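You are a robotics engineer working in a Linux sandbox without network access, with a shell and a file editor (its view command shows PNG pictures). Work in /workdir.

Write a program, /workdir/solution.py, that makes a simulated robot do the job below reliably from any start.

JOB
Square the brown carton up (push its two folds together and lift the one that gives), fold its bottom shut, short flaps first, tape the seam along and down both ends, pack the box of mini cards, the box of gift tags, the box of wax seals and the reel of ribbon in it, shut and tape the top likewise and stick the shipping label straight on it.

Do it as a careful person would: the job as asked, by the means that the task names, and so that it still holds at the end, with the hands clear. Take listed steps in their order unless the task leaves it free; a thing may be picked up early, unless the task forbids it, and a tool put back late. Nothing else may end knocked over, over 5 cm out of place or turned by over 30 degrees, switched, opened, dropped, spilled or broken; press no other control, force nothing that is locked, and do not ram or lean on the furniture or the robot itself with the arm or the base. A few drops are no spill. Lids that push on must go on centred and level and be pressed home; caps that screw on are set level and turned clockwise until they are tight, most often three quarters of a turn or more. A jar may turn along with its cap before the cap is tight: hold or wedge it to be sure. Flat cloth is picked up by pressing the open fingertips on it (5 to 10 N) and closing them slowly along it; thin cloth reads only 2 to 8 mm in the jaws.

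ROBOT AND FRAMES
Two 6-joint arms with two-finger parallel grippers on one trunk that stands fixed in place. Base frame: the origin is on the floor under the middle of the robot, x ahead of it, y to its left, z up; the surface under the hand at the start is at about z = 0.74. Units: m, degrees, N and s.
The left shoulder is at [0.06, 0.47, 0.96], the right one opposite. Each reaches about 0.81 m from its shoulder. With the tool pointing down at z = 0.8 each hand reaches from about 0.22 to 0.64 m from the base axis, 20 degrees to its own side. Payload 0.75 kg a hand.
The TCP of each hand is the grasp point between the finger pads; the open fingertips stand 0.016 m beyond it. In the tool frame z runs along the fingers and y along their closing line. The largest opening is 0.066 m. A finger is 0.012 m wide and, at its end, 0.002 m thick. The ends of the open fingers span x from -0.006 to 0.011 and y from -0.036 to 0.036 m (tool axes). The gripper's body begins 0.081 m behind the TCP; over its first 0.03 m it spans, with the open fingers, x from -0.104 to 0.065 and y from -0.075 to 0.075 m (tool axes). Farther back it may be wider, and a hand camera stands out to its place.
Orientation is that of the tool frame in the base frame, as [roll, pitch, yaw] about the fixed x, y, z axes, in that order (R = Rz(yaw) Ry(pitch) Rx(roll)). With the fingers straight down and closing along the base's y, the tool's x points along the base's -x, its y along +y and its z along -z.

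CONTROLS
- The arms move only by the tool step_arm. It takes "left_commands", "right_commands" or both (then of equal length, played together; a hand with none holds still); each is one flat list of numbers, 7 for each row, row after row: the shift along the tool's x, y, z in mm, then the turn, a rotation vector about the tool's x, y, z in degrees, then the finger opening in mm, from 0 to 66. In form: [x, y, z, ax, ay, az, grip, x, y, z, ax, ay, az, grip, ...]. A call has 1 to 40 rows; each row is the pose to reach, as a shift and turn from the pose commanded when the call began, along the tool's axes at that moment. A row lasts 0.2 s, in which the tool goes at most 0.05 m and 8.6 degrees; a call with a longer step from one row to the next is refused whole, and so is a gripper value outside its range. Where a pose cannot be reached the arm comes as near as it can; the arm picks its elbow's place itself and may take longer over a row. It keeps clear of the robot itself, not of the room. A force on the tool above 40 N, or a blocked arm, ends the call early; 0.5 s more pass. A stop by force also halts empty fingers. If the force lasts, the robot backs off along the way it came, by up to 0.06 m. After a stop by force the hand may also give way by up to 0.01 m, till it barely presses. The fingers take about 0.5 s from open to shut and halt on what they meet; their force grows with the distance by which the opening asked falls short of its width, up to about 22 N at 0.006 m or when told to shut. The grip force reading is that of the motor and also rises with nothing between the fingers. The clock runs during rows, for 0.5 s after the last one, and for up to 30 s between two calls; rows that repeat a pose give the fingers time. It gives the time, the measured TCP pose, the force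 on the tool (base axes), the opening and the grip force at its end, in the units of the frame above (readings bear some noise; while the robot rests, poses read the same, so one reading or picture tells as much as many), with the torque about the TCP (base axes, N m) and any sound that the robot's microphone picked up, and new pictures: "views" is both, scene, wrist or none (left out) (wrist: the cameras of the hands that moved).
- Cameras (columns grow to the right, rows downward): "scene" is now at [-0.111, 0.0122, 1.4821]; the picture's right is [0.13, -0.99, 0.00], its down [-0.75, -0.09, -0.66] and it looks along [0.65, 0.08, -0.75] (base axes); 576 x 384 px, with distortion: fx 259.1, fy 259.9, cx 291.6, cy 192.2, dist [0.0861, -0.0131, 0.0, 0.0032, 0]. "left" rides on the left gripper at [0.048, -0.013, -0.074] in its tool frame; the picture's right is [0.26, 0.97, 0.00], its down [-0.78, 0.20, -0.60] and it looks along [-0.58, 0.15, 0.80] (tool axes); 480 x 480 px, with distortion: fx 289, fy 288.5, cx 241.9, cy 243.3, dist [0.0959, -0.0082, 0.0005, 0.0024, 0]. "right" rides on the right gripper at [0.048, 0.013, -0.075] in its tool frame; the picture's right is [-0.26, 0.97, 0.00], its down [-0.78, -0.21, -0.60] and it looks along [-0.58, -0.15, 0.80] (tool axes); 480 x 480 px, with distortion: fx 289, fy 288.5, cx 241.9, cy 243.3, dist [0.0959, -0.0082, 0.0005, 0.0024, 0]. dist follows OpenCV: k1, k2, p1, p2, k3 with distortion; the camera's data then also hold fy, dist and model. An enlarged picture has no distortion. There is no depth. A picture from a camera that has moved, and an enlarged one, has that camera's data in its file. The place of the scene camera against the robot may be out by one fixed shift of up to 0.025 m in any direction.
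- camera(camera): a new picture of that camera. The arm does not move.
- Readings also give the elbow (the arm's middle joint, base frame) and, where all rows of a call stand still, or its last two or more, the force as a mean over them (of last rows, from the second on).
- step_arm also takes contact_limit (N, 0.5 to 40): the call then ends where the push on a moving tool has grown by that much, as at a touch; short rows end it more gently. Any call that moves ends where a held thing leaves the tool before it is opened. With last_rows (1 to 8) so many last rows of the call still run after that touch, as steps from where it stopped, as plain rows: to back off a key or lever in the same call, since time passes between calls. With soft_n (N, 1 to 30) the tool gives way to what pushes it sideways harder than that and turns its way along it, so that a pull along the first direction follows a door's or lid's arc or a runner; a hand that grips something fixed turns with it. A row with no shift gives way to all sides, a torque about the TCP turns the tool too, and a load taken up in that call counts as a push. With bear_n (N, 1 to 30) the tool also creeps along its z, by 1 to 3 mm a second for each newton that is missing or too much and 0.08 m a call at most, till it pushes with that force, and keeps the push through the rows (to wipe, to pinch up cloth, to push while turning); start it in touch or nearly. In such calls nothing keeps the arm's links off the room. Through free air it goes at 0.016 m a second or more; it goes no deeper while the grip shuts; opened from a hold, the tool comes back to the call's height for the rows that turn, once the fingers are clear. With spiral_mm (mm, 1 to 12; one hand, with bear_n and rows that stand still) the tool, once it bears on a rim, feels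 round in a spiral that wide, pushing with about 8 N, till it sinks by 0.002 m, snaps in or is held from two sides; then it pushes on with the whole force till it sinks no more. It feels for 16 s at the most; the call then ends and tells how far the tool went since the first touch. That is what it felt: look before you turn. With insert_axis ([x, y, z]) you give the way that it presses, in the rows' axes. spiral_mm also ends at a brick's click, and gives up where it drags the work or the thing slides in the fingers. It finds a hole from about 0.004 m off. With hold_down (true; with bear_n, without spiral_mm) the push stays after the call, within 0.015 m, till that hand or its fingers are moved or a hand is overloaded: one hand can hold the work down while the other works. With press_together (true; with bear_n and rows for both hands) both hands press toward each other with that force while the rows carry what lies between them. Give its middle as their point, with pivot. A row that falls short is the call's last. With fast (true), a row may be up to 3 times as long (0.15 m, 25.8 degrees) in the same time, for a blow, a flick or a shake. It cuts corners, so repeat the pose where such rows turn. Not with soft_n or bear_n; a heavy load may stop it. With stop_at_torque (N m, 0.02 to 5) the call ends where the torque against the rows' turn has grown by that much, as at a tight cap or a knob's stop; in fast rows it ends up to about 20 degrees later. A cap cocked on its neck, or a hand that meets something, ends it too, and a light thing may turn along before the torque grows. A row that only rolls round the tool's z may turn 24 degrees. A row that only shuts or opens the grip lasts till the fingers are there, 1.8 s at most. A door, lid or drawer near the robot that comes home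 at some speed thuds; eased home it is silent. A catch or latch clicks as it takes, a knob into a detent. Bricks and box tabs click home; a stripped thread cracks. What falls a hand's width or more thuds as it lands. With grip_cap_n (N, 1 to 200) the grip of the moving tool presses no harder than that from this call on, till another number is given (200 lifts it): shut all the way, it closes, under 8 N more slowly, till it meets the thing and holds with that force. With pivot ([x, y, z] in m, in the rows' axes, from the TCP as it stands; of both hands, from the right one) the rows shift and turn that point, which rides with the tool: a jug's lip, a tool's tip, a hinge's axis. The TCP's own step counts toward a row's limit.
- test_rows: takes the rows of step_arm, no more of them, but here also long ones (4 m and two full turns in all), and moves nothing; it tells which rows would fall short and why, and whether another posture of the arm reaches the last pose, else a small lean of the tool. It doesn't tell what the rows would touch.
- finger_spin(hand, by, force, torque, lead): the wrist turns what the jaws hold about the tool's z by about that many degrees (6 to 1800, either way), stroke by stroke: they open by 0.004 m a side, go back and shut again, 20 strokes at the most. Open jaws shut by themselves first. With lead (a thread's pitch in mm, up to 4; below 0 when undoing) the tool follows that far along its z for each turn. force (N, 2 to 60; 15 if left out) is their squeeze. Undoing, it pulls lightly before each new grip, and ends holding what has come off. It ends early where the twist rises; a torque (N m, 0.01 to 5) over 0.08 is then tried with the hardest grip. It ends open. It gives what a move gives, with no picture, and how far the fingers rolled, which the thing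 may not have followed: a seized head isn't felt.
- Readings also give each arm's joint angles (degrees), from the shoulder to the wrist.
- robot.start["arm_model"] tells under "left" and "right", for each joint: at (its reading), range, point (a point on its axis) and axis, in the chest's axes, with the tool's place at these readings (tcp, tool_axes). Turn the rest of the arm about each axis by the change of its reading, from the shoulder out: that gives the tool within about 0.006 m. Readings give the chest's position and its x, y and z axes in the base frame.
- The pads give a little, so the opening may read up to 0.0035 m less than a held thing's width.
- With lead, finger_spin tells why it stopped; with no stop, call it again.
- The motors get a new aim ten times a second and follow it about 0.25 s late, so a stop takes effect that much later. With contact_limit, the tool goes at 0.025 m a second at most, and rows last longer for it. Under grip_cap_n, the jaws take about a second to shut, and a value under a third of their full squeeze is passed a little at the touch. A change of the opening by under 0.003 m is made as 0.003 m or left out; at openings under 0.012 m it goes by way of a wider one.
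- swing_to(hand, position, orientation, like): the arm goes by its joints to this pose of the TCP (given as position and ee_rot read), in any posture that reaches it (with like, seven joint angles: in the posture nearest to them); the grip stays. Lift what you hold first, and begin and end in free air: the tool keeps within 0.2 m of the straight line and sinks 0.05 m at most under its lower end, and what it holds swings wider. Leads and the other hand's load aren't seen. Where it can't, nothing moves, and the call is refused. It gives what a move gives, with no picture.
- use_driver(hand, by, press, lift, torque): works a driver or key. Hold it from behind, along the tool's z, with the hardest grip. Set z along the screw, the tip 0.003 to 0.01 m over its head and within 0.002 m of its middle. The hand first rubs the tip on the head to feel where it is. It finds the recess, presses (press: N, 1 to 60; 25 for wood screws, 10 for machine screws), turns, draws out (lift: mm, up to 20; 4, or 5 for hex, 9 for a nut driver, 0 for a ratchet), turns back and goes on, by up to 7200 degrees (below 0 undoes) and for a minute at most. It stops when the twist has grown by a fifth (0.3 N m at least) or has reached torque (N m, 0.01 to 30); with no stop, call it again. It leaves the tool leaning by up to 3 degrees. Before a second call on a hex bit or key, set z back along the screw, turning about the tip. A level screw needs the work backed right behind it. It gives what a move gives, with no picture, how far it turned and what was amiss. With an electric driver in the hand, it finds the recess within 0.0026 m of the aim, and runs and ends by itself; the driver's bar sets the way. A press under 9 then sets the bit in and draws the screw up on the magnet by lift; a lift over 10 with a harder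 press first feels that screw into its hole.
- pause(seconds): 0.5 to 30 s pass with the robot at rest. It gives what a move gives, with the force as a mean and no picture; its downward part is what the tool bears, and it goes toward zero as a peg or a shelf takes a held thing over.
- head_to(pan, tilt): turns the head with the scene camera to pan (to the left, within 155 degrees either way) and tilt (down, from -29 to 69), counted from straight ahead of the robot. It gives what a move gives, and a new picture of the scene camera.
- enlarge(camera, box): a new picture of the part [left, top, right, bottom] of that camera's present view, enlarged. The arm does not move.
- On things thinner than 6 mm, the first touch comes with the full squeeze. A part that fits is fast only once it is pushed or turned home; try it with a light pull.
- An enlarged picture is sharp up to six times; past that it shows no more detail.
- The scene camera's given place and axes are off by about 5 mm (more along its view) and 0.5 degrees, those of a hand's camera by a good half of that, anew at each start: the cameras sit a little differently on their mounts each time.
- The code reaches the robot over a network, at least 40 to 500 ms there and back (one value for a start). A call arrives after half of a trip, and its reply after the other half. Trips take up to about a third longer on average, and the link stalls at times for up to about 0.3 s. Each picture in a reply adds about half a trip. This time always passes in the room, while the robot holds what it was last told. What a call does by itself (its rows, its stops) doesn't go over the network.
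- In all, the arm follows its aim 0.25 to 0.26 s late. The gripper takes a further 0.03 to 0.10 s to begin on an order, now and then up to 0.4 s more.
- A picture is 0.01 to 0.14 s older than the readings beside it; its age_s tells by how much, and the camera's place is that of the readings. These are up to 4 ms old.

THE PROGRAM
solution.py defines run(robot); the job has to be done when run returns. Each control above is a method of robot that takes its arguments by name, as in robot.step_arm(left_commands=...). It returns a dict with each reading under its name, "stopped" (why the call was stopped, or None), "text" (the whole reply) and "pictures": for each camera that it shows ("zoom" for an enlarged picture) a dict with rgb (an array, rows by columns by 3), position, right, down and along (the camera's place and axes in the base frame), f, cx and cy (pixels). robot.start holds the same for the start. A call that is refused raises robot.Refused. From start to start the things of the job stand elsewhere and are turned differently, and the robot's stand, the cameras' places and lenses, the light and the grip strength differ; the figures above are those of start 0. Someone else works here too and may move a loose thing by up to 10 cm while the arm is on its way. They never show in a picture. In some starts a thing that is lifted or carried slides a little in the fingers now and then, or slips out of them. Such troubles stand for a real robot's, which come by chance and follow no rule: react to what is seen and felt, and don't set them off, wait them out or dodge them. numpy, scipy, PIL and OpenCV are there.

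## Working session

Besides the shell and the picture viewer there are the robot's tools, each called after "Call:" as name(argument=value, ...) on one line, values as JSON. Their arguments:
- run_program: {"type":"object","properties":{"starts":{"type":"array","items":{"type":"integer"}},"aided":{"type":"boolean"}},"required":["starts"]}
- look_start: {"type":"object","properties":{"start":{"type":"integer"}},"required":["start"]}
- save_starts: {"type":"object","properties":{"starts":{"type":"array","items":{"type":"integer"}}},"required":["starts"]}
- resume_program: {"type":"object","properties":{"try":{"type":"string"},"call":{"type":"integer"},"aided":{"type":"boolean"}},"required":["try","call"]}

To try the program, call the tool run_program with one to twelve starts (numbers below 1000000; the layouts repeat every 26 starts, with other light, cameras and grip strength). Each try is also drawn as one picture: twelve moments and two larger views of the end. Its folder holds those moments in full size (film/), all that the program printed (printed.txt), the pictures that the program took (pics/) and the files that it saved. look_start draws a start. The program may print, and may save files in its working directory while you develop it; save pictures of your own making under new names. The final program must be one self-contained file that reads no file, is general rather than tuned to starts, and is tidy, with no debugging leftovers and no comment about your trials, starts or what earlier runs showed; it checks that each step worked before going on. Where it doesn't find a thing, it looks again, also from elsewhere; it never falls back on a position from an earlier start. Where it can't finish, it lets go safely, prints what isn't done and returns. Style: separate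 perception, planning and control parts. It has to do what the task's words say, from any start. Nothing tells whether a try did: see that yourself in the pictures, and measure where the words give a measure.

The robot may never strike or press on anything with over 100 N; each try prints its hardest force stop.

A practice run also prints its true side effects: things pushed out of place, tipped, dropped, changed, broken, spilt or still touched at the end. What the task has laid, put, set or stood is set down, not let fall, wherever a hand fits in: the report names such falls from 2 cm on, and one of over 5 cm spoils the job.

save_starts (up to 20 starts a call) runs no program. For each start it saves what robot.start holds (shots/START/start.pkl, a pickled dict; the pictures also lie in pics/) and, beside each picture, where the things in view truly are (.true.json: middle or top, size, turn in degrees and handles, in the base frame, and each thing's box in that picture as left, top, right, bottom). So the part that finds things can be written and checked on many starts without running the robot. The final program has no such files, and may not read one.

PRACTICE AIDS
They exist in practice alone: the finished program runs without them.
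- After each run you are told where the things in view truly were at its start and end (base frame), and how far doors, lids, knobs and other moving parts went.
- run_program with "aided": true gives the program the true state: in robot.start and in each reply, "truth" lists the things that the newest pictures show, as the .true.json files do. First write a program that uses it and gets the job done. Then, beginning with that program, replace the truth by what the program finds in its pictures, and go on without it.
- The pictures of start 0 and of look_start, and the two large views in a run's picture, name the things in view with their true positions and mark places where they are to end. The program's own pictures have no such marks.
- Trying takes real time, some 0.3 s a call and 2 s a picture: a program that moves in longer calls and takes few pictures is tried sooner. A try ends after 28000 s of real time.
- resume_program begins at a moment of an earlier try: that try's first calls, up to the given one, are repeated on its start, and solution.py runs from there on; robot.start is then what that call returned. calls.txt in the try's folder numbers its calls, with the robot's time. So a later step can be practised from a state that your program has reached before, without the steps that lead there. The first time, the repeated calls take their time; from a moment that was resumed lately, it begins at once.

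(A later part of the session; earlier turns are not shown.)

```bash
cd /workdir && sed -n 330,357p dev/job.py; cat dev/motion.py dev/world.py
```

```text
        for s in SIDES:
            rig.swing(s, *ways[s])
        rig.go({s: ways[s][1] for s in SIDES}, grip=0)
        rig.settle(*SIDES)
        rig.go({s: ways[s][2:] for s in SIDES}, speed=0.05)
        world.flaps = vec(45, 92, 45, 92)
        world.see_standing((85, 92, 85, 92), spread=8)
        if norm(world.rim.p - rim.p) > 0.005:
            rim = world.rim
            rig.go({s: [long_flap_pose(rim, s, *step) for step in LONG_FOLD[s][2:]] for s in SIDES}, speed=0.05)
        rig.go({'left': [long_flap_pose(rim, 'left', 0.045, 0.03), long_flap_pose(rim, 'left', 0.03, 0.065)]}, speed=0.1)
        rig.go({'left': hold_pose(rim, 0.045, 0.018, 0.052)}, grip=66)
        rig.settle('left')
        rig.go({'left': [hold_pose(rim, 0.045, *step) for step in ((0.012, 0.036), (0.002, 0.018), (-0.002, -0.028))]}, speed=0.05)
        rig.go({'right': [long_flap_pose(rim, 'right', 0.04, 0.025), long_flap_pose(rim, 'right', -0.06, 0.1)]}, speed=0.1)
        rig.park('right')
        world.see_standing(SHUT, spread=3)
        if min(world.flaps) < 82:
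            raise Trouble('the long flaps do not shut')

    def run(self):
        self.persist(self.push_short_flaps)
        for side in SIDES:
            self.persist(lambda: self.crease(side))


class Taping(Folding):
    def __init__(self, world):
class Arm:
    """Turns the pose that is wanted of one arm into the pose to command, allowing for its sag and friction."""

    def __init__(self, side, pose, sent, joints):
        self.side, self.goal, self.sent, self.joints = side, pose, sent, joints
        self.trim, self.drag = Pose(np.zeros(3)), np.zeros(2)

    def aim(self, goal, zero):
        q = solve(self.side, Pose(goal.p + self.trim.p, self.trim.R @ goal.R), self.joints)
        self.drag = np.clip(self.drag + (q - self.joints)[1:3] / 0.2, -1, 1)
        self.joints = q
        elbow, wrist, tool = chain(self.side, q)
        moment = 8.1 * elbow + 11.9 * wrist + 0.81 * tool.R[:, 2] - 20 * SHOULDER[self.side]
        load = moment @ heading(SIGN[self.side] * q[0])
        lead = vec(0.55 + 0.07 * abs(load), 0.45) * self.drag - vec(0.085 * load, 0.05)
        return chain(self.side, q - zero + vec(0, *lead, 0, 0, 0))[2]


class Rig:
    """The robot, commanded and read in true poses of the base frame."""

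    def __init__(self, robot):
        self.robot, self.last, self.calibration = robot, robot.start, Calibration()
        self.arm, self.heard = {}, ''
        self.grip = {s: 1000 * self.width(s) for s in SIDES}
        for s in SIDES:
            self.restart(s)

    def restart(self, side):
        self.arm[side] = Arm(side, self.pose(side), self.reading(side), self.joints(side) + self.calibration.zero[side])

    def reading(self, side):
        return Pose(self.last[side + '_position'], Rotation.from_euler('xyz', self.last[side + '_ee_rot'], degrees=True).as_matrix())

    def pose(self, side):
        return self.calibration.correction(side, self.joints(side)) @ self.reading(side)

    def tip(self, side):
        return self.pose(side) @ TIP

    def goal(self, side):
        return self.arm[side].goal

    def joints(self, side):
        return np.delete(np.array(self.last[side + '_joint angles'], float), 2)

    def force(self, side):
        return np.array(self.last[side + '_force'], float)

    def width(self, side):
        return self.last[side + '_grip_width']

    def holds(self, side):
        return self.grip[side] == 0 and self.width(side) > 0.001

    def call(self, name, **args):
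        try:
            reply = getattr(self.robot, name)(**args)
        except self.robot.Refused as refusal:
            raise Refusal('the robot refused a move (%s)' % refusal)
        if 'left_position' in reply:
            self.last = reply
        self.heard += ' '.join(line for line in reply['text'].split('\n') if 'heard' in line)
        return reply

    def swing(self, side, pose, *then):
        """A move by the joints, through free air, into a posture that also suits the poses to follow."""
        joints = np.clip(posture(side, (pose,) + then)[1], LIMITS[:, 0] + 8, LIMITS[:, 1] - 8)
        pose = chain(side, joints)[2]
        arm = Arm(side, pose, None, joints)
        arm.drag = np.sign(arm.joints - self.arm[side].joints)[1:3]
        arm.sent = arm.aim(pose, self.calibration.zero[side])
        reply = self.call('swing_to', hand=side, position=arm.sent.p.tolist(), like=np.insert(arm.joints, 2, 0.0).tolist(),
                          orientation=Rotation.from_matrix(arm.sent.R).as_euler('xyz', degrees=True).tolist())
        self.arm[side] = arm
        self.check(reply, [side])

    def check(self, reply, sides):
        if reply['stopped'] or 'out of reach' in reply['text']:
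            for s in sides:
                trim = self.arm[s].trim
                self.restart(s)
                self.arm[s].trim = trim
            why = reply['stopped'] or 'out of reach'
            raise (Slipped if 'left the tool' in why else Stopped)('an arm was stopped: ' + why.split(';')[0])

    def play(self, tracks, **options):
        """Sends rows: tracks maps a side to a list of (pose, opening), one for each row."""
        rows, sent = [], {s: self.arm[s].sent for s in tracks}
        for s in tracks:
            self.arm[s].joints[3] = self.joints(s)[3]
        for step in zip(*tracks.values()):
            aims = {s: self.arm[s].aim(pose, self.calibration.zero[s]) for s, (pose, _) in zip(tracks, step)}
            parts = 1 + int(max(max(norm(aims[s].p - sent[s].p) / 0.047, norm(rotvec(aims[s].R @ sent[s].R.T)) / 8.2) for s in aims))
            rows += [{s: (sent[s].toward(aims[s], k / parts), *row) for s, row in zip(tracks, step)} for k in range(1, parts + 1)]
            sent = aims
        for i in range(0, len(rows), 40):
            args = {}
            for s in tracks:
                back, numbers = self.arm[s].sent.inv(), []
                for pose, _, grip in (row[s] for row in rows[i:i + 40]):
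                    numbers += [*(1000 * (back @ pose).p), *rotvec((back @ pose).R), np.clip(grip, 0, 66)]
                args[s + '_commands'] = [round(float(v), 3) for v in numbers]
            reply = self.call('step_arm', **args, **options)
            for s, row in rows[i:i + 40][-1].items():
                self.arm[s].sent, self.arm[s].goal, self.grip[s] = row
            self.check(reply, tracks)

    def go(self, ways, speed=0.18, spin=38.0, grip=None, rest=0, **options):
        """Moves hands through way points, which are reached together: ways maps a side to a pose or a list of poses."""
        ways = {s: w if isinstance(w, list) else [w] for s, w in ways.items()}
        legs = max(len(w) for w in ways.values())
        ways = {s: [self.goal(s)] + w + [w[-1]] * (legs - len(w)) for s, w in ways.items()}
        stops = []
        for i in range(legs):
            rows = np.ceil(max(max(norm(w[i + 1].p - w[i].p) / speed, norm(rotvec(w[i].R.T @ w[i + 1].R)) / spin, 1e-3) / 0.2
                               for w in ways.values()))
            stops += [(i, k / rows) for k in np.arange(1, rows + 1)]
        stops += stops[-1:] * rest
        self.play({s: [(w[i].toward(w[i + 1], t), self.grip[s] if grip is None else grip) for i, t in stops]
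                   for s, w in ways.items()}, **options)

    def settle(self, *sides, within=0.002):
        """In free air: takes what the hands still lack of their goals into the trim, and makes it up."""
        for _ in range(3):
            off = [s for s in sides if norm(self.tip(s) - self.goal(s) @ TIP) > within]
            for s in off:
                arm, now = self.arm[s], self.pose(s)
                arm.trim = Pose(arm.trim.p + 0.85 * (arm.goal.p - now.p), arm.goal.R @ now.R.T @ arm.trim.R)
            if off:
                self.go({s: self.goal(s) for s in off})

    def jaws(self, side, opening, **options):
        goal = self.goal(side)
        for _ in range(3):
            with contextlib.suppress(Slipped):
                return self.go({side: goal}, grip=opening, rest=1, **options)

    def is_parked(self, side):
        return norm(self.goal(side).p - parked(side).p) < 0.01

    def park(self, *sides):
        for s in sides or SIDES:
            if not self.is_parked(s):
                self.swing(s, parked(s))

    def withdraw(self):
        """Sets down what the hands hold, and takes them up and out of the way."""
        for s in SIDES:
            if self.holds(s):
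                with contextlib.suppress(Trouble):
                    self.go({s: self.goal(s).shifted((TABLE + 0.01 - self.tip(s)[2]) * Z)}, speed=0.025, contact_limit=14)
                with contextlib.suppress(Trouble):
                    self.jaws(s, 1000 * self.width(s) + 12)
        for s in SIDES[::-1]:
            clear = backed(self.goal(s), 0.03)
            with contextlib.suppress(Trouble):
                if clear.p[2] < 1.0:
                    self.go({s: [clear, raised(s, clear, 1.04)]}, speed=0.1)
            with contextlib.suppress(Trouble):
                self.park(s)


class World:
    """What is known of the things on the table, and the looks that keep it up to date."""

    def __init__(self, rig):
        self.rig, self.eyes = rig, Eyes(rig)
        self.goods, self.tools, self.bare = dict.fromkeys(GOODS), [], None
        self.front, self.corner = None, 0.0
        self.rim, self.upright, self.flaps = None, False, np.zeros(4)

    def see_flat(self):
        """The flat carton's place, and the view that shows it."""
        self.rig.park()
        place = find_flat(self.eyes.scene())
        if place is None:
            raise Trouble('the flat carton is not to be seen')
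        view = self.eyes.close_up(vec(*place[:2], TABLE), 0.2)
        return fit_flat(view, place)[0], view

    def fit_carton(self, build, starts, spread, favour=0.0):
        """The numbers of the carton that build makes, fitted from the best of the starts; another than the first has to be better by favour.

        With the hands out of the way, a carton that is not where it should be is looked for round about."""
        free = all(map(self.rig.is_parked, SIDES))
        starts, fits = np.array(starts, float), []
        for again in range(1 + free):
            if again:
                starts[:, :3] = search_faces(self.eyes.scene(), lambda x: build(x).faces(), starts[0])[:3]
            view = self.eyes.close_up(build(starts[0]).pose.p + 0.015 * Z, 0.18)
            fits += [fit_faces([view], lambda x: build(x).faces(), start, spread) for start in starts]
            x, share = max(fits, key=lambda fit: fit[1] + favour * (fit is fits[0]))
            note(self, 'lying' if len(x) == 4 else 'standing', x, share, [round(float(f[1]), 2) for f in fits] * (1 < len(fits) < 5))  #D
            if share > 0.56:
                return x
        if share < (0.5 if free or len(x) == 4 else 0.3):
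            raise Trouble('the carton is not as it should be')
        return x

    def see_lying(self, *corners):
        """Finds the front wall and the corner's angle of the lying carton, whose corner is near one of those given."""
        starts = [(*self.front.p[:2], yaw_of(self.front), corner) for corner in corners or (self.corner, *range(3, 110, 12))]
        x = self.fit_carton(lambda x: lying_carton(*x), starts, (0.015, 0.015, 5, 12))
        self.front, self.corner = level(x[0], x[1], TABLE, x[2]), x[3]

    def expect_standing(self, place, upright):
        self.upright, self.flaps = upright, np.zeros(4)
        self.rim = rim_of(place, upright)

    def see_standing(self, *guesses, spread=10, favour=0.0):
        """Finds the rim, the corner and the upper flaps of the standing carton, whose flaps are near one of the guesses."""
        starts = [(*self.rim.p[:2], yaw_of(self.rim), 90, *flaps) for flaps in guesses or [self.flaps]]
        x = self.fit_carton(lambda x: standing_carton(self.upright, *x), starts, (0.015, 0.015, 6, 5) + (spread,) * 4, favour)
        self.rim, self.corner, self.flaps = rim_of(x, self.upright), x[3], x[4:]

    def see_which_way_up(self):
        """Finds the carton, with its bottom shut and its top open, standing as it is thought to or else the other way up."""
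        place, first = (*self.rim.p[:2], yaw_of(self.rim)), self.upright
        for upright in (first, not first):
            with contextlib.suppress(Trouble):
                self.expect_standing(place, upright)
                return self.see_standing(np.zeros(4) if upright else SHUT, spread=4)
        self.expect_standing(place, first)
        raise Trouble('the carton does not stand')

    def see_from_hand(self, side, pose):
        self.rig.swing(side, pose)
        self.rig.call('pause', seconds=0.5)
        view = self.eyes.hand(side)
        self.rig.park(side)
        return view

    def seek(self, name, find, radius, least, *spots):
        """Finds a tool with the scene camera, or else with the right hand's camera over these spots of the table."""
        _, pose = find(self.eyes.scene())
        score, pose = find(self.eyes.close_up(pose.p, radius), pose.p)
        for spot in spots:
            if score < least and not self.rig.holds('right'):
                score, pose = find(self.see_from_hand('right', over_view('right', spot)), spot)
        print(name, round(float(score), 2), f3(pose.p[:2]), round(yaw_of(pose), 1))  #D
        if score < least:
            raise Trouble('the %s is not to be seen' % name)
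        return pose

    def see_gun(self):
        return self.seek('tape gun', find_gun, 0.2, 0.4, vec(0.52, -0.3, TABLE), vec(0.45, -0.42, TABLE))

    def see_label(self):
        return self.seek('label', find_label, 0.12, 0.45, vec(0.66, -0.26, TABLE))

    def see_grip(self):
        """The hand's pose on the gun that it holds, and its angle to the handle."""
        hand = self.rig.pose('right')
        score, grip = fit_held_gun(self.eyes.close_up(hand.p - 0.09 * Z, 0.17), hand)
        print(f'#{self.rig.n} grip', round(score, 2), grip)  #D
        return grip_on_gun(*grip), grip[0]

    def see_tape(self):
        """How far the end of the tape runs down the far wall."""
        length = tape_leg(self.see_from_hand('right', far_wall_view(self.rim)), self.rim)
        print(f'#{self.rig.n} leg', mm(length))  #D
        return length

    def see_goods(self):
        """Finds the goods that are not packed yet, and the bare table between them."""
        self.bare = bare_table(self.eyes.scene())
        found = dict.fromkeys(self.goods, (0, None))
        for y in (0.17, -0.2):
            missing = [name for name in found if found[name][0] < 0.7]
            view = self.eyes.close_up(vec(0.45, y, TABLE), 0.28) if missing else None
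            found.update({name: max(found[name], find_good(view, name), key=lambda f: f[0]) for name in missing})
        for side, spot in (('left', vec(0.54, 0.08, TABLE)), ('right', vec(0.54, -0.06, TABLE)), ('left', vec(0.35, 0.2, TABLE))):
            missing = [name for name in found if found[name][0] < 0.55]
            view = self.see_from_hand(side, over_view(side, spot)) if missing else None
            found.update({name: max(found[name], find_good(view, name, near=spot), key=lambda f: f[0]) for name in missing})
        print(f'#{self.rig.n} goods', [(round(float(score), 2), f3(top.p[:2]), round(yaw_of(top))) for score, top in found.values()])  #D
        for name, (score, top) in found.items():
            if score < 0.45:
                raise Trouble('the %s is not to be seen' % name)
            self.goods[name] = top

    def obstacles(self, name):
        return [DECK] + self.tools + [good_block(other, top) for other, top in self.goods.items() if other != name]
```

```bash
cd /workdir && cat dev/plan.py
```

```text
HAND_CAMERA = {s: Pose(vec(0.048, 0.013 * SIGN[s], -0.074), tool_axes(vec(-0.58, -0.15 * SIGN[s], 0.8), x=vec(-0.26 * SIGN[s], 0.97, 0)))
               for s in SIDES}


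def parked(side):
    return Pose(vec(0.25, -0.42 * SIGN[side], 1.1), pointing(90, 15 * SIGN[side]))


def toward(side, point):
    """The azimuth from an arm's shoulder to a point."""
    return bearing(point - SHOULDER[side])


def camera_on(side, point, R, distance):
    """The hand's pose, turned as R, from which its camera looks at a point."""
    return Pose(point - R @ (HAND_CAMERA[side] @ (distance * Z)), R)


def calibration_poses(side, middle, count=8):
    """Poses that look at the flat carton with the wrist's joints as different as can be."""
    options = []
    distance = np.clip(norm(middle - SHOULDER[side]) - 0.38, 0.33, 0.44)
    for pitch, turn, roll in itertools.product((30, 50, 70, 90, 108), range(-60, 61, 20), range(-150, 151, 30)):
        pose = camera_on(side, middle, pointing(pitch, toward(side, middle) + turn, roll), distance)
        q = solve(side, pose)
        if (pose.R @ HAND_CAMERA[side].R)[2, 2] < -0.64 and pose.p[2] > 0.92 and pose.p[0] > 0.25 and abs(q[3]) < 100 \
                and q[4] > 15 and slack(side, pose) > 20:
            options.append((q[3:] * (1, 2, 0.6), pose))
    chosen = options[:1]
    while len(chosen) < min(count, len(options)):
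        chosen.append(max(options, key=lambda o: min(norm(o[0] - c[0]) for c in chosen)))
    return [pose for _, pose in sorted(chosen, key=lambda c: c[0][2])]


SITE, TAPING_SITE, PACKING_SITE = vec(0.355, -0.04, -51.0), vec(0.365, -0.042, -48.5), vec(0.352, 0.0, -50.0)
TURNING_SITE = vec(0.37, -0.005, -88.0)
WIDEST, FACE = 134, 0.126


def stop_pose(front, back, lift, pitch):
    """The left fingertips, by their lower edge, at the near fold of the lying carton; front is the frame of its front wall."""
    R = pointing(pitch, yaw_of(front))
    return tip_at(front @ vec(-LONG / 2 - 0.012 - back, 0, lift) - TIP_HALF * R[:, 0], R)


def fold_pose(front, rise, push, lift=0.0):
    """The right fingertips, by their upper edge, on the far fold of the flat carton, which is raised about its near fold."""
    R = pointing(66, yaw_of(front) + 180)
    edge = -LONG / 2 * X + rot(Y, -rise) @ vec(LONG + SHORT + 0.002 - push, 0, 0.008 + lift)
    return tip_at(front @ edge + TIP_HALF * R[:, 0], R)


def lift_pose(front, angle, radius=FACE):
    """The right fingertips, by their upper edge, on the wall that rises, or pressing its fold toward its foot."""
    R = pointing(66, yaw_of(front) + 180)
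    return tip_at(front @ vec(LONG / 2 + radius * cos(angle), 0, CARD + radius * sin(angle)) + TIP_HALF * R[:, 0], R)


def radius_of(front, hand):
    """How far the upper edge of the right fingertips is from the foot of the wall that rises."""
    return norm((front.inv() @ (hand @ (TIP - TIP_HALF * X)) - vec(LONG / 2, 0, CARD))[::2])


def flap_pinch(carton, skew, back, bend):
    """The left hand on the back bottom flap, which it bends outward."""
    hinge = carton @ Pose(vec(-0.015, -SHORT / 2 - CARD / 2, -DEEP / 2), rot(X, -bend))
    R = tool_axes(vec(sin(skew), 0, cos(skew)), x=Z)
    return hinge @ Pose(-0.057 * Z - back * R[:, 2], R)


def pinch_ways(poses):
    """The left hand's ways to the flap, with the carton through these poses, and down and away from it."""
    def ways(skew):
        return ([flap_pinch(poses[0], skew, 0.06, 22).shifted(0.13 * Z), flap_pinch(poses[0], skew, 0.05, 20)],
                [flap_pinch(pose, skew, 0, 14 - 1.4 * i) for i, pose in enumerate(poses)],
                [flap_pinch(poses[-1], skew, back, 0).shifted(-0.041 * Z) for back in (0, 0.04, 0.11)])
    return max(map(ways, (32, 22, 14)), key=lambda option: min(comfort('left', *option[0], *option[1]), 12))


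def standing_up(start, site):
    """The carton's poses from lying to hanging upside down a little above the site."""
    end = Pose(vec(*site[:2], TABLE + DEEP / 2 + FLAP), rot(Z, site[2]) @ rot(X, 180))
    poses = []
    for t in np.linspace(0, 1, 11):
        pose = Pose(start.p + t * (end.p - start.p), rot(Z, t * wrap(site[2] - yaw_of(start))) @ start.R @ rot(X, -90 * t))
        pose.p[2] = TABLE + 0.073 * cos(90 * t) + 0.1205 * sin(90 * t) + 0.04 * min(1, 4 * t)
        poses.append(pose)
    return poses


def short_flap_pose(rim, side, angle, radius=0.052, gap=0.004):
    """A fingertip on the outside of a short flap; rim is the frame of the carton's upper rim, with x along the seam."""
    inward = -SIGN[side] * X
    point = -inward * LONG / 2 + (radius * cos(angle) + gap * sin(angle) - 0.009) * Z + (radius * sin(angle) - gap * cos(angle)) * inward
    return rim @ tip_at(point, pointing(32, 90 + 90 * SIGN[side]))


def pliers_pose(rim, side, up):
    """The open jaws over a short wall and its flap."""
    options = [rim @ tip_at(vec(SIGN[side] * (LONG / 2 - 0.008), -0.012 * way, up - CARD), tool_axes(vec(0, -way * sin(3), -cos(3)), x=way * Y))
               for way in (1, -1)]
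    return min(options, key=lambda pose: abs(solve(side, pose)[5]))


LONG_FOLD = {'left': ((0.014, 0.052), (0.034, 0.046), (0.044, 0.036), (0.048, 0.02), (0.048, 0.0)),
             'right': ((0.012, 0.052), (0.03, 0.046), (0.039, 0.034), (0.04, 0.016), (0.038, -0.002))}


def long_flap_pose(rim, side, inward, up):
    """A fingertip on the outside of a long flap, so far inward of and above its hinge."""
    return rim @ tip_at(vec(0, -SIGN[side] * (SHORT / 2 - inward), up), pointing(35, {'left': -65, 'right': 90}[side]))


def long_flap_way(rim, side, angle):
    """A fingertip's way from above to the outside of a long flap that leans by angle, and round with it until it lies flat."""
    arc = [(0.09, 0.02, angle), (0.056, 0.016, angle)] + [(0.054, 0.005, a) for a in np.linspace(angle, 0, 4)]
    steps = [(radius * sin(a) - gap * cos(a), radius * cos(a) + gap * sin(a)) for radius, gap, a in arc]
    return [long_flap_pose(rim, side, *step) for step in [(steps[0][0] - 0.015, 0.14), *steps, *LONG_FOLD[side]]]


def gun_pose(rim, along, up, lean=3.0, across=0.0, turn=0.0, cant=0.0, bend=0.0):
    """The tape gun with its roller's axle at this place over the seam, and its handle leaning ahead.

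    With bend it is turned further about its handle, which presses the roller ahead."""
    x = -(cos(lean) * Z + sin(lean) * X)
    R = rot(Z, turn) @ rot(X, cant) @ np.column_stack([x, np.cross(Y, x), Y])
    return rim @ Pose(vec(along, across, up + CARD) - R @ ROLLER, R) @ Pose(np.zeros(3)).turned(Z, -bend, HANDLE)


def far_wall_view(rim):
    return camera_on('right', rim @ vec(LONG / 2 + CARD, 0, -0.04), pointing(58, yaw_of(rim) + 150), 0.2)


def hold_pose(rim, along, across, up, turn=-62):
    """The left fingertips on the shut long flaps."""
    return rim @ tip_at(vec(along, across, up + CARD + 0.005), pointing(33, turn))


PINCH = 0.01 * Z


def gun_lifted(gun, rise, pitch, held=vec(-0.076, HANDLE[1], -0.005)):
    """The hand on a point of the lying gun's handle, when that is raised about the gun's nose by so many degrees."""
    raised = Pose(np.zeros(3)).turned(Y, rise, vec(ROLLER[0], HANDLE[1], -0.025))
    return gun @ Pose(raised @ held, pointing(pitch, 0)) @ Pose(-PINCH)


def gun_shown(pitch):
    """The hand that shows the hanging gun to the scene camera."""
    return Pose(vec(0.42, -0.32, 1.14), pointing(pitch, 55))


def wall_pose(axle, side, gap, pitch, aslant, roll):
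    """The shut fingertips on a short wall, at an axle through the carton. They only grip if they meet it head on or sideways."""
    R = pointing(pitch, yaw_of(axle) + 90 + 90 * SIGN[side] - aslant, roll)
    return tip_at(axle @ (SIGN[side] * (LONG / 2 + CARD + gap + TIP_HALF * abs(R[:, 0] @ axle.R[:, 0])) * X), R)


def wall_ways(side, steps, wide):
    """A hand's ways down to a short wall from so wide of it, with the carton through steps of an axle and angles, and up again."""
    come, leave = ([wall_pose(axle, side, gap, *angles).shifted(up * Z) for gap, up in ((wide, 0.12), (wide - 0.01, 0.04), (0.016, 0))]
                   for axle, *angles in (steps[0], steps[-1]))
    return come, [wall_pose(axle, side, -0.012, *angles) for axle, *angles in steps], leave[::-1]


def moving_over(rim, site):
    """Each hand's steps that take the standing carton from its place to a site."""
    start, end = rim.shifted(-0.028 * Z), level(*site[:2], rim.p[2] - 0.028, site[2])
    return dict.fromkeys(SIDES, [(axle, 33, 36, 14) for axle in (start, start.shifted(0.014 * Z), end.shifted(0.014 * Z), end.shifted(0.002 * Z))])


def turning_over(rim):
    """Each hand's steps that roll the carton from upside down to upright."""
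    steps = [(0.093, -90), *((0.155, roll) for roll in range(-90, 91, 15)), (0.105, 90), (0.084, 90)]
    return {s: [(level(*rim.p[:2], TABLE + height, yaw_of(rim)), 10, 0, roll * SIGN[s]) for height, roll in steps] for s in SIDES}


def over_view(side, point):
    """The hand whose camera looks at a point of the table from the arm's own side."""
    return camera_on(side, point, pointing(82, 70 * SIGN[side]), 0.38)


def spread_pose(rim, side, long, angle, gap=0.005, radius=0.05):
    """A fingertip on the inside of a short or long flap that leans outward by angle."""
    out = SIGN[side] * (-Y if long else X)
    point = out * (SHORT if long else LONG) / 2 + rot(np.cross(Z, out), angle) @ (radius * Z - gap * out)
    pitch, turn = {'left': ((68, 0), (62, -20)), 'right': ((68, 180), (62, 90))}[side][long]
    return rim @ tip_at(point, pointing(pitch, turn))


def block(pose, length, width, height):
    """An obstacle that stands on the table under a pose."""
    return level(*pose.p[:2], TABLE, yaw_of(pose)), vec(length / 2, width / 2, height)


DECK = block(Pose(np.zeros(3)), 0.4, 2, 0.095)


def good_block(name, top):
    return block(top, *GOODS[name][0] * ((0.9, 0.9, 1) if name == REEL else 1))


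def tool_blocks(gun, label):
    """The tape gun and the label's feeder."""
    return [block(gun @ Pose(HANDLE), 0.134, 0.024, 0.046), block(gun @ Pose(0.067 * X), 0.174, 0.125, 0.058),
            block(label @ Pose(0.021 * X), 0.142, 0.12, 0.076)]


def open_carton_blocks(rim):
    return [block(rim, LONG + 0.09, SHORT, 0.165), block(rim, LONG, SHORT + 0.13, 0.15)]


def outline(pose, half):
    """Points round the foot of a block."""
    t, one = np.linspace(-1, 1, 13), np.ones(13)
    return pose @ (np.column_stack([np.r_[t, t, one, -one], np.r_[one, -one, t, t], np.zeros(52)]) * half)


def gaps(points, blocks):
    """The distance from each point to the nearest block."""
    return np.min([norm(np.maximum(np.abs(pose.inv() @ points) - half, 0)) for pose, half in blocks], 0)


def clearance(pose, blocks):
    """How far an open hand is from the blocks, taking its fingers, rail and cameras as balls."""
    balls = np.array([(0.0025 - 0.007 * t, s * (0.034 + 0.012 * t), 0.013 - 0.09 * t, 0.003 + 0.015 * t)
                      for t in np.linspace(0, 1, 8) for s in (1, -1)] + [(0.004, y, -0.095, 0.022) for y in np.linspace(-0.058, 0.058, 5)]
                     + [(-0.087, 0, -0.115, 0.026), (0.052, 0, -0.08, 0.018)])
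    return (gaps(pose @ balls[:, :3], blocks) - balls[:, 3]).min()


def comfort(side, *poses):
    """Slack, in which a straight wrist counts as a limit too."""
    return min(slack(side, *poses), min(solve(side, pose)[4] for pose in poses) - 3)


def backed(pose, distance):
    return pose @ Pose(-distance * Z)


def raised(side, pose, height=0.97):
    """The pose high above this one, drawn toward the shoulder as far as reach asks."""
    pose = pose.shifted((height - pose.p[2]) * Z)
    reach = reach_of(side, pose)
    return pose.shifted(min(np.sqrt(0.58 ** 2 - reach[2] ** 2) - norm(reach[:2]), 0) * heading(bearing(reach)))


def grasp(turn, lean, cant=0):
    """The hand on a good, in the frame of the middle of the good's top."""
    return level(0, 0, -0.018, turn) @ tip_at(0.01 * sin(lean) * X, pointing(90 - lean, 0) @ rot(X, cant))


def grasps(name, top, blocks, leans):
    """The hands and holds that can take a good, the easiest first."""
    options = []
    for side, turn, lean, cant in itertools.product(SIDES, range(0, 360, 30 if name == REEL else 180), leans, (0, -9, 9)):
        pose = top @ grasp(turn, lean, cant)
        spare = STRETCH - max(norm(reach_of(side, backed(pose, back))) for back in (0, 0.07))
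        room = min(clearance(backed(pose, back), blocks) for back in (0, 0.04)) if spare > 0.012 else 0
        if room > 0.005:
            cost = abs(lean - 2) / 10 + abs(cant) / 4 + 3 * ramp(spare, 0.04, 0.012) + 3 * ramp(room, 0.02, 0.005)
            options.append((cost + abs(solve(side, pose)[5]) / 200, side, (turn, lean, cant)))
    return ((side, hold) for _, side, hold in sorted(options) if at_ease(side, top @ grasp(*hold)))


def at_ease(side, pose):
    return comfort(side, backed(pose, 0.07), pose) > 12


PACKING = dict(zip(GOODS, (  # place along and across the seam, height of what it lies on, the hand's lean along the seam and its most tilt
    (-0.024, 0, 0.006, 0, 2), (0.0395, 0, 0.005, 10, 2), (-0.002, 0.032, 0.039, 5, 20), (-0.002, -0.033, 0.039, 5, 20))))


def packing_leans(name):
    return range(-10, PACKING[name][4] + 14, 6)


def packing_pose(rim, name, side, lean):
    """The hand that sets a good, which it holds with this lean, down in the carton."""
    along, across, floor, slant, tilt = PACKING[name]
    size, options = GOODS[name][0], []
    for way in [np.sign(across)] if across else (1, -1):
        hand = Pose(np.zeros(3), rot(Y, -slant) @ pointing(90 - np.clip(lean - 5, 2, tilt), 90 * way))
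        good = hand @ grasp(0, lean).inv()
        corners = good @ (np.array(list(itertools.product((-0.5, 0.5), (-0.5, 0.5), (-1, 0)))) * size)
        middle = corners.mean(0)
        options.append(rim @ hand.shifted(vec(along - middle[0], across - middle[1], floor - DEEP - CARD - corners[:, 2].min())))
    return max(options, key=lambda pose: slack(side, pose))


def packing_grasp(name, top, blocks, rim=level(*PACKING_SITE[:2], 0, PACKING_SITE[2])):
    """The hand and hold for a good that also suit the carton's inside, or None."""
    return next(grasps(name, top, blocks + open_carton_blocks(rim), packing_leans(name)), None)


def pressing(side, points):
    """The shut fingertips along these points, as steep as reach allows; or None."""
    for pitch in range(77, 34, -3):
        R = pointing(pitch, toward(side, points[0]))
        way = [tip_at(point - TIP_HALF * R[:, 0], R) for point in points]
        if max(norm(reach_of(side, pose)) for pose in way) < 0.575:
            return way
    return None


class Errand:
    """Plans how a good gets out of a room and to a place from which it can be packed."""

    def __init__(self, name, top, blocks, room, bare):
        self.name, self.top, self.blocks, self.room, self.bare = name, top, blocks, room, bare
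        self.holds = list(grasps(name, top, blocks, range(2, 45, 6)))

    def foot(self, top):
        return outline(*good_block(self.name, top))

    def outside(self, top):
        return gaps(self.foot(top), self.room).min() > 0.018

    def packable(self, top):
        return self.outside(top) and packing_grasp(self.name, top, [b for b in self.blocks if b[1][2] > 0.02]) is not None

    def graspable(self, top):
        return not self.holds and next(grasps(self.name, top, self.blocks, range(2, 27, 6)), None) is not None

    def carry(self, wanted):
        """A hand, its hold and its pose for setting the good down on a wanted place; or None."""
        spots = []
        for x, y, turn in itertools.product(np.arange(0.25, 0.61, 0.015), np.arange(-0.3, 0.5, 0.015), range(-90, 90, 30)) if self.holds else ():
            spot = level(x, y, self.top.p[2], turn)
            if self.bare(self.foot(spot)).min() > 0.008 and self.outside(spot):
                near = gaps(self.foot(spot), self.blocks).min()
                spots += [(0.5 * ramp(near, 0.035, 0.012) + norm(spot.p[:2] - (0.28, 0.42)), spot)] * int(near > 0.012)
        for _, spot in sorted(spots, key=lambda spot: spot[0])[:400]:
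            ends = [(side, hold, spot.turned(Z, turn) @ grasp(*hold)) for side, hold in self.holds[:24] for turn in (0, 180)]
            end = next(((side, hold, pose) for side, hold, pose in ends if norm(reach_of(side, pose)) < 0.58 and abs(solve(side, pose)[5]) < 110
                        and clearance(pose, self.blocks) > 0.005 and at_ease(side, pose)), None)
            if end and wanted(spot):
                return end
        return None

    def drag(self, wanted):
        """A hand and its way for dragging the good by its top to a wanted place; or None."""
        for length, azimuth, side in itertools.product((0.04, 0.07, 0.1, 0.14, 0.19), range(0, 360, 15), SIDES):
            tops = [self.top.shifted(d * heading(azimuth)) for d in np.linspace(0, length, 6)]
            way = pressing(side, [top.p for top in tops]) if cos(azimuth - toward(side, self.top.p)) < 0.3 else None
            if way and min(gaps(self.foot(top), self.blocks).min() for top in tops[1:]) > 0.005 and tops[-1].p[0] < 0.63 \
                    and self.bare(tops[-1].p[None]) + (length < 0.1) > 0.02 and min(clearance(pose, self.blocks) for pose in way) > -0.01 \
                    and wanted(tops[-1]) and wanted(tops[-2]):
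                return side, way
        return None

    def plan(self):
        """The kind of the next move and its particulars, or None."""
        ways = [('carry', self.packable), ('drag', self.packable), ('drag', self.graspable)]
        if not self.outside(self.top):
            ways += [('carry', self.outside), ('drag', self.outside)]
        return next(((kind, move) for kind, wanted in ways for move in [getattr(self, kind)(wanted)] if move), None)


def front_of(place):
    """The frame of the flat carton's front wall."""
    return level(place[0], place[1], TABLE, place[2]) @ Pose(-SHORT / 2 * X)


def flat_block(place):
    return block(front_of(place) @ Pose(SHORT / 2 * X), LONG + SHORT + 0.005, DEEP + 2 * FLAP + 0.005, 0.012)


def working_room(way):
    """What has to be clear of goods to slide the flat carton along a way, square it at its end, and turn it over on the site."""
    front = front_of(way[-1])
    return [flat_block(place) for place in way] + [block(front @ Pose(-0.125 * X), 0.06, 0.25, 0.1),
                                                   block(front @ Pose(-0.14 * X), 0.08, 0.11, 0.1), block(front @ Pose(vec(-0.18, -0.01, 0)), 0.16, 0.06, 0.1),
                                                   block(level(*TURNING_SITE[:2], 0, 0), 0.22, 0.24, 0.1),
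                                                   block(level(0.36, 0.215, 0, 0), 0.06, 0.05, 0.1)]


def plan_squaring(place, goods, tools):
    """The way of the flat carton to a place that suits squaring, and the goods that have to go first."""
    best, span, options = vec(0.415, -0.06, -88), vec(0.04, 0.08, 20), []
    feet = {name: outline(*good_block(name, top)) for name, top in goods.items()}
    for end in [place] + [best + span * step for step in itertools.product((-1, 0, 1), np.linspace(-1, 1, 7), np.linspace(-1, 1, 5))]:
        front, stay = front_of(end), end is place
        margin, off = 0.003 if stay else 0.012, (end - best) / span
        hands = {'left': [stop_pose(front, 0, 0, 73)], 'right': [fold_pose(front, 0, -0.015), lift_pose(front, 140)]}
        if np.abs(off).max() > 1.25 or clearance(hands['right'][0], tools) < margin or min(slack(s, *hands[s]) for s in SIDES) < 12:
            continue
        move = vec(*(end - place)[:2], wrap(end[2] - place[2]))
        for bulge in [vec(0, 0, 0)] if stay else itertools.product((0, 0.04), (0, 0.04, 0.08), [0]):
            way = [end] if stay else [place + t * move + sin(180 * t) * vec(*bulge) for t in np.linspace(0, 1, 9)]
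            edges = np.concatenate([outline(*flat_block(step)) for step in way[2:] or way])
            tight = ramp(min(gaps(edges, tools).min(), edges[:, 0].min() - 0.19), margin, -0.01)
            room = working_room(way)
            moved = [name for name, foot in feet.items() if gaps(foot, room).min() < margin]
            effort = 0.0 if stay else 0.4 + 2 * norm(move[:2]) + abs(move[2]) / 200 + 3 * norm(bulge)
            options.append((effort + 20 * tight + sum(0.6 + 3 * ramp(goods[name].p[1], 0.1, 0) for name in moved) + 0.15 * off @ off, way, moved))
    if not options:
        raise Trouble('there is no room to square the carton')
    return min(options, key=lambda option: option[0])[1:]


def plan_slide(way):
    """The ways of both hands, pressing on the flat carton, for as much of its way as one stroke can do."""
    way = [place for place in way if abs(place[2] - way[0][2]) < 55]
    middle = (way[0][2] + way[-1][2]) / 2
    return {s: pressing(s, [vec(*place[:2], TABLE + 0.0115) - SIGN[s] * 0.1 * heading(90 + place[2] - middle) for place in way]) for s in SIDES}


def label_pinch(label, along, up, pitch):
    """The right hand, with one finger over the other, at the label on its feeder; it flattens as it rises."""
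    return label @ tip_at(vec(along, 0, up), pointing(np.interp(up, (0, 0.05), (pitch, 22)), 0, 90))


def label_pitch(label, gun):
    """The flattest pitch at the label at which the lower end of the hand's rail passes over the tape gun."""
    ends = np.array([(0.004, y, -0.095) for y in (-0.058, 0.058)])
    return next((pitch for pitch in (22, 28, 33) if min(gaps(label_pinch(label, along, 0, pitch) @ ends, tool_blocks(gun, label)[:2]).min()
                                                        for along in (-0.03, -0.08)) > 0.04), 38)


LABEL_PLACE = -0.034


def label_pose(rim, along, up):
    """The right hand that lays the label on the nearer long flap."""
    return rim @ tip_at(vec(along, LABEL_PLACE, up + CARD), pointing(25, 180, 90))


def dab_pose(rim, along, up):
    """The left fingertips on the label."""
    return rim @ tip_at(vec(along, LABEL_PLACE, up + CARD + 0.003), pointing(60, -10))
```

```bash
cd /workdir && sed -n 303,330p dev/job.py; cat dev/dbg.py | sed -n 1,151p; cat exp/w.py; cat exp/t5.py
```

```text
        rig.go({s: [short_flap_pose(rim, s, a) for a in (70, 40)] + [short_flap_pose(rim, s, 0, 0.13, 0.05)] for s in SIDES}, speed=0.1)
        rig.park()
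        world.see_standing((world.flaps[0], 48, world.flaps[2], 48), world.flaps)
        if min(world.flaps[1], world.flaps[3]) < 25:
            raise Trouble('the short flaps do not fold')

    def crease(self, side):
        """Folds a short flap against its wall between the jaws, so that it stays down."""
        rig, world, flap = self.rig, self.world, SHORT_FLAP[side]
        rig.swing(side, pliers_pose(world.rim, side, 0.1))
        rig.go({side: pliers_pose(world.rim, side, 0.06)}, grip=46)
        rig.settle(side)
        rig.go({side: pliers_pose(world.rim, side, -0.036)}, speed=0.05)
        rig.show('pliers', [side])  #D
        for opening in (25, 15, 15, 46):
            rig.jaws(side, opening)
        rig.go({side: pliers_pose(world.rim, side, 0.1)}, speed=0.1)
        rig.park(side)
        world.see_standing(*(np.where(np.arange(4) == flap, angle, world.flaps) for angle in (92, 46)), favour=0.075)
        if world.flaps[flap] < 82:
            raise Trouble('a short flap does not stay down')

    def fold_long_flaps(self):
        """Pushes both long flaps down, and leaves the left hand holding them across the seam."""
        rig, world = self.rig, self.world
        rim = world.rim
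        ways = {s: long_flap_way(rim, s, min(world.flaps[LONG_FLAP[s]], 0)) for s in SIDES}
        for s in SIDES:
import os, json, pickle, builtins, warnings, time, traceback, copyreg, io
warnings.filterwarnings('ignore')
np.set_printoptions(precision=4,suppress=True,linewidth=200)
def print(*a,**k):
    with open('log.txt','a') as f: builtins.print(*a,file=f)
def truth_of(reply):
    return {t['name']: t for t in (reply.get('truth') or [])}
def f3(v): return np.round(np.asarray(v,float),4).tolist()
def mm(v): return np.round(1000*np.asarray(v,float),1).tolist()
def pack(o):
    if callable(o): return None
    if isinstance(o,dict): return {k:pack(v) for k,v in o.items()}
    if type(o) in (list,tuple): return type(o)(pack(v) for v in o)
    if isinstance(o,View): return {'__c':'View','K':o.K,'dist':o.dist,'pose':pack(o.pose),'shape':o.light.shape}
    if hasattr(o,'__dict__'): return {'__c':type(o).__name__,**pack(o.__dict__)}
    return o.copy() if isinstance(o,np.ndarray) else o
def unpack(o):
    if isinstance(o,dict):
        d={k:unpack(v) for k,v in o.items() if k!='__c'}
        if '__c' not in o: return d
        if o['__c']=='function': return None
        c=globals()[o['__c']]; n=c.__new__(c); n.__dict__.update(d)
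        if c is View: n.light=np.zeros(d['shape'],np.float32)
        return n
    return type(o)(unpack(v) for v in o) if type(o) in (list,tuple) else o
class DRig(Rig):
    """Rig with logging, and with its state saved at each call so that tries can be resumed."""
    def __init__(self, robot):
        super().__init__(robot)
        os.makedirs('pic',exist_ok=True); self.trace=[]; self.n=0; self.truth=truth_of(robot.start); self.states={}; self.fresh=self.truth
    def resume(self,run,call):
        S=pickle.load(open(f'/workdir/runs/{run}/state.pkl','rb')); self.states={k:v for k,v in S.items() if k<=call}
        st=unpack(S[call]); self.n=call; self.truth={**st['truth'],**self.truth}
        self.__dict__.update(st['rig']); self.job.__dict__.update(st['job']); self.job.eyes.__dict__.update(st['eyes'])
    def snap(self):
        J=self.job
        self.states[self.n]=pack(dict(rig={k:getattr(self,k) for k in ('arm','grip','calibration','heard')}|{'last':{k:v for k,v in self.last.items() if k not in('pictures','truth','arm_model')}},truth=self.truth,
            job={k:v for k,v in J.__dict__.items() if k not in('rig','eyes')},eyes={k:v for k,v in J.eyes.__dict__.items() if k!='rig'}))
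    def dump(self,say=True):
        self.snap(); pickle.dump(self.states,open('state.pkl','wb')); pickle.dump(self.trace,open('trace.pkl','wb'))
        if self.trace and say: print('wall',round(self.trace[-1]['wall']-self.trace[0]['wall']),'s, sim',self.last['t'],'calls',self.n)
    def call(self,name,**a):
        self.snap()
        try: r=super().call(name,**a)
        except Refusal as e: self.n+=1; print(f'  #{self.n} {name} REFUSED',str(e)[:150]); raise
        self.n+=1
        self.truth.update(truth_of(r))
        extra=[l for l in r['text'].split('\n') if not l.startswith(('left_','right_','chest','head pan','t:'))]
        extra=[l[:110] for l in extra if l!='taken' and 'joints allow' not in l and not l.startswith(('stops so far','stopped in'))]
        self.trace.append(dict(n=self.n,name=name,args=a,reply={k:v for k,v in r.items() if k!='pictures'},wall=time.time()))
        for c,p in (r.get('pictures') or {}).items():
            cv2.imwrite(f'pic/{self.n:03d}_{c}.png',p['rgb'][...,::-1]); self.trace[-1].setdefault('pics',{})[c]={k:v for k,v in p.items() if k!='rgb'}
        if r.get('truth'): self.fresh=truth_of(r)
        extra=[l for l in extra if 'rip' not in l or 'snap' in l]
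        if (extra and name!='enlarge') or r.get('stopped'): print(f'  #{self.n} {name} stopped={str(r.get("stopped"))[:90]} {extra}')
        return r
    def play(self,tracks,**o):
        for s,t in tracks.items():
            over=max(norm(reach_of(s,P)) for P,_ in t)-STRETCH
            if over>0.002: print(f'  !! #{self.n+1} {s} beyond reach by {over:.3f}')
        return super().play(tracks,**o)
    def show(self,tag='',sides=('left','right')):
        for s in sides:
            m=self.pose(s); c=self.goal(s)
            print(f'#{self.n} {tag} {s[0]} tip={f3(m@TIP)} err={mm(m@TIP-c@TIP)} rerr={np.round(rotvec(m.R@c.R.T),1).tolist()} w={self.width(s)} gf={self.last[s+"_gripper_force"]} q={self.joints(s).round().astype(int).tolist()}')
    def parts(self,tag=''):
        T=self.fresh; c=T.get('brown carton',{})
        print(f'#{self.n}',tag,'carton',c.get('centre'),c.get('yaw'),c.get('tilt'),' '.join(f"{''.join(w[0] for w in k[13:].split()[:2]).replace('bb','Bb').replace('bt','Bt')}={t['now']}" for k,t in sorted(T.items()) if 'now' in t and (t['now']>2 or t['now']<-2)))
    def look(self,P,radius,tag=None):
        v=self.job.eyes.close_up(np.asarray(P,float),radius)
        if tag is not None: self.parts(tag)
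        return v
def experiment(fn,resume=None):
    def run(robot):
        g=DRig(robot); g.job=World(g)
        if resume: g.resume(*resume)
        try: fn(g,g.job)
        except Exception: import sys; print('FAILED',repr(sys.exc_info()[1])[:200],[f'{f.name}:{f.lineno}' for f in traceback.extract_tb(sys.exc_info()[2])][2:]); g.withdraw()
        finally: g.dump()
    return run
def true_carton(g):
    """frame at the body's centre: x left->right wall, y toward the front wall, z toward the top"""
    T=g.fresh; c=T['brown carton']; F=np.array(c['centre'])
    ax=lambda n: unit(T['brown carton '+n]['axis']) if 'brown carton '+n in T else None
    ez=None
    for n,s in (('left wall',-1),('back wall',-1),('right wall',-1)):
        if ax(n) is not None: ez=s*ax(n); break
    ex=None
    for n,s in (('back bottom flap',1),('front bottom flap',-1),('back top flap',-1),('front top flap',1)):
        if ax(n) is not None: ex=s*ax(n); break
    if ex is None: ex=heading(c['yaw'])
    ex=unit(ex-ez*(ex@ez)); ey=np.cross(ez,ex)
    w=[T['brown carton '+n]['now'] for n in ('left wall','right wall') if 'brown carton '+n in T] or [180-T['brown carton back wall']['now']]
    a=np.radians(w[0])
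    return Pose(F-0.0715*np.sin(a)*ey+0.07*np.cos(a)*ex,np.column_stack([ex,ey,ez])),w[0]
def where():
    import sys; return [f'{f.name}:{f.lineno}' for f in traceback.extract_tb(sys.exc_info()[2])][1:4]
def note(J,tag,x,share,more=''):
    g=J.rig
    try:
        C,w=true_carton(g); T=g.fresh; t=f3(T['brown carton']['centre'][:2] if tag=='lying' else C.p[:2])+[round(yaw_of(C),1),w]
        t+=[f"{k.split()[2][0]}{k.split()[3][0]}={v['now']}" for k,v in sorted(T.items()) if 'flap' in k and abs(v['now'])>2]
    except Exception as e: t=[]
    print(f'#{g.n}',tag,f3(x[:2]),np.round(x[2:],1).tolist(),round(share,2),more or '','TRUE',*t)

def true_gun(g,guess):
    t=g.fresh['blue tape gun']; c=np.array(t['centre']); h=np.array(t['handles'][0]); tilt=t.get('tilt') or 0
    def f(x):
        R=from_rotvec(x)@guess.R
        return np.concatenate([(R@HANDLE-(h-c))/0.0005,[(np.degrees(np.arccos(np.clip(R[2,2],-1,1)))-tilt)/0.4],x/15])
    return Pose(c,from_rotvec(least_squares(f,np.zeros(3)).x)@guess.R)
def gun_note(g,tag,psi=40):
    T=g.pose('right')
    if 'blue tape gun' not in g.fresh: print(f'#{g.n}',tag,'gun not in view'); return
    G=true_gun(g,T@grip_on_gun(psi).inv()); M=G.inv()@T
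    print(f'#{g.n}',tag,'tcp in gun',mm(M.p),'psi',round(np.degrees(np.arctan2(M.R[2,2],M.R[0,2])),1),'y',np.round(M.R[:,1],2).tolist(),'roller',f3(G@ROLLER),'w',g.width('right'))
    return G
def tape_note(S,tag,s=0.0,radius=0.19):
    J=S.world; g=J.rig; T=g.pose('right'); G0=T@S.grip.inv(); g.look((J.rim.p+G0.p)/2,radius)
    o=f'#{g.n} {tag} kin roller {mm(J.rim.inv()@(G0@ROLLER)-CARD*Z)} w {g.width("right")} F {(J.rim.R.T@g.force("right")).round(0).tolist()}'
    try:
        C,w=true_carton(g); top=level(*C.p[:2],J.rim.p[2]+CARD,yaw_of(C)); o+=f' carton {mm(C.p[:2])} {yaw_of(C):.1f}'
        o+=' '+' '.join(f"{k.split()[2][0]}{k.split()[3][0]}={v['now']}" for k,v in sorted(g.fresh.items()) if 'flap' in k and k.split()[2] in('front','back'))
        G=top.inv()@true_gun(g,G0); o+=f' TRUE roller {mm(G@ROLLER)} beta {np.degrees(np.arcsin(-G.R[0,0])):.1f} side {np.degrees(np.arcsin(G.R[2,2])):.1f} turn {bearing(G.R[:,2])-90+(90-w)*(-1 if J.upright else 1):.1f}'
    except Exception as e: o+=' ?'+str(e)
    print(o)
def peek(g,J,s=0.103):
    P=J.rim@vec(s,0,-0.04); R=pointing(58,yaw_of(J.rim)+150,0)
    g.swing('right',camera_on('right',P,R,0.2)); g.call('pause',seconds=0.5); J.eyes.hand('right'); J.park('right')

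def goods_note(J):
    g=J.rig
    print(' in rim:',*[f"{n.split()[-1]} {mm(J.rim.inv()@np.array(t['centre'])+0.103*Z)} yaw {wrap(t['yaw']-yaw_of(J.rim),180):.0f} tilt {t.get('tilt')};" for n,t in g.fresh.items() if n in GOODS])

def label_note(J,tag=''):
    g=J.rig; g.look(J.rim.p,0.14)
    t=g.fresh.get('shipping label')
    try:
        C,w=true_carton(g); top=level(*C.p[:2],J.rim.p[2]+CARD,yaw_of(C))
        print(f'#{g.n}',tag,'label in top',mm(top.inv()@np.array(t['centre'])),'yaw',round(wrap(t['yaw']+90-yaw_of(C),180),1),'tilt',t['tilt'],t['foot_top_z'])
    except Exception as e: print(f'#{g.n}',tag,'label: no truth')
def carry_note(J,tag):
    g=J.rig; g.look((g.tip('left')+g.tip('right'))/2,0.2)
    try:
        C,w=true_carton(g); lat=np.cross(Z,heading(yaw_of(C)))
        print(f'#{g.n}',tag,'centre',mm(C.p),'yaw',round(yaw_of(C),1),'roll',round(np.degrees(np.arctan2(C.R[:,2]@lat,C.R[2,2])),1),'dip',round(np.degrees(np.arcsin(C.R[2,0])),1),'tips',*[mm(C.inv()@g.tip(s)) for s in SIDES])
    except Exception as e: g.parts(tag)
def whole(g,J,first=None,last=None):
    names='calibrate square short tape turn pack short2 tape2 label'.split(); steps=[(n,s.run) for n,(_,s) in zip(names,stages(J))]
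    for name,step in steps[names.index(first) if first else 0:names.index(last)+1 if last else None]:
        print(f'=== {name} from call {g.n} t={g.last["t"]}'); step(); g.dump(False)
run=experiment(whole)
def main(g,J):
    whole(g,J,first='turn')
run=experiment(main,('090_start46',265))
```

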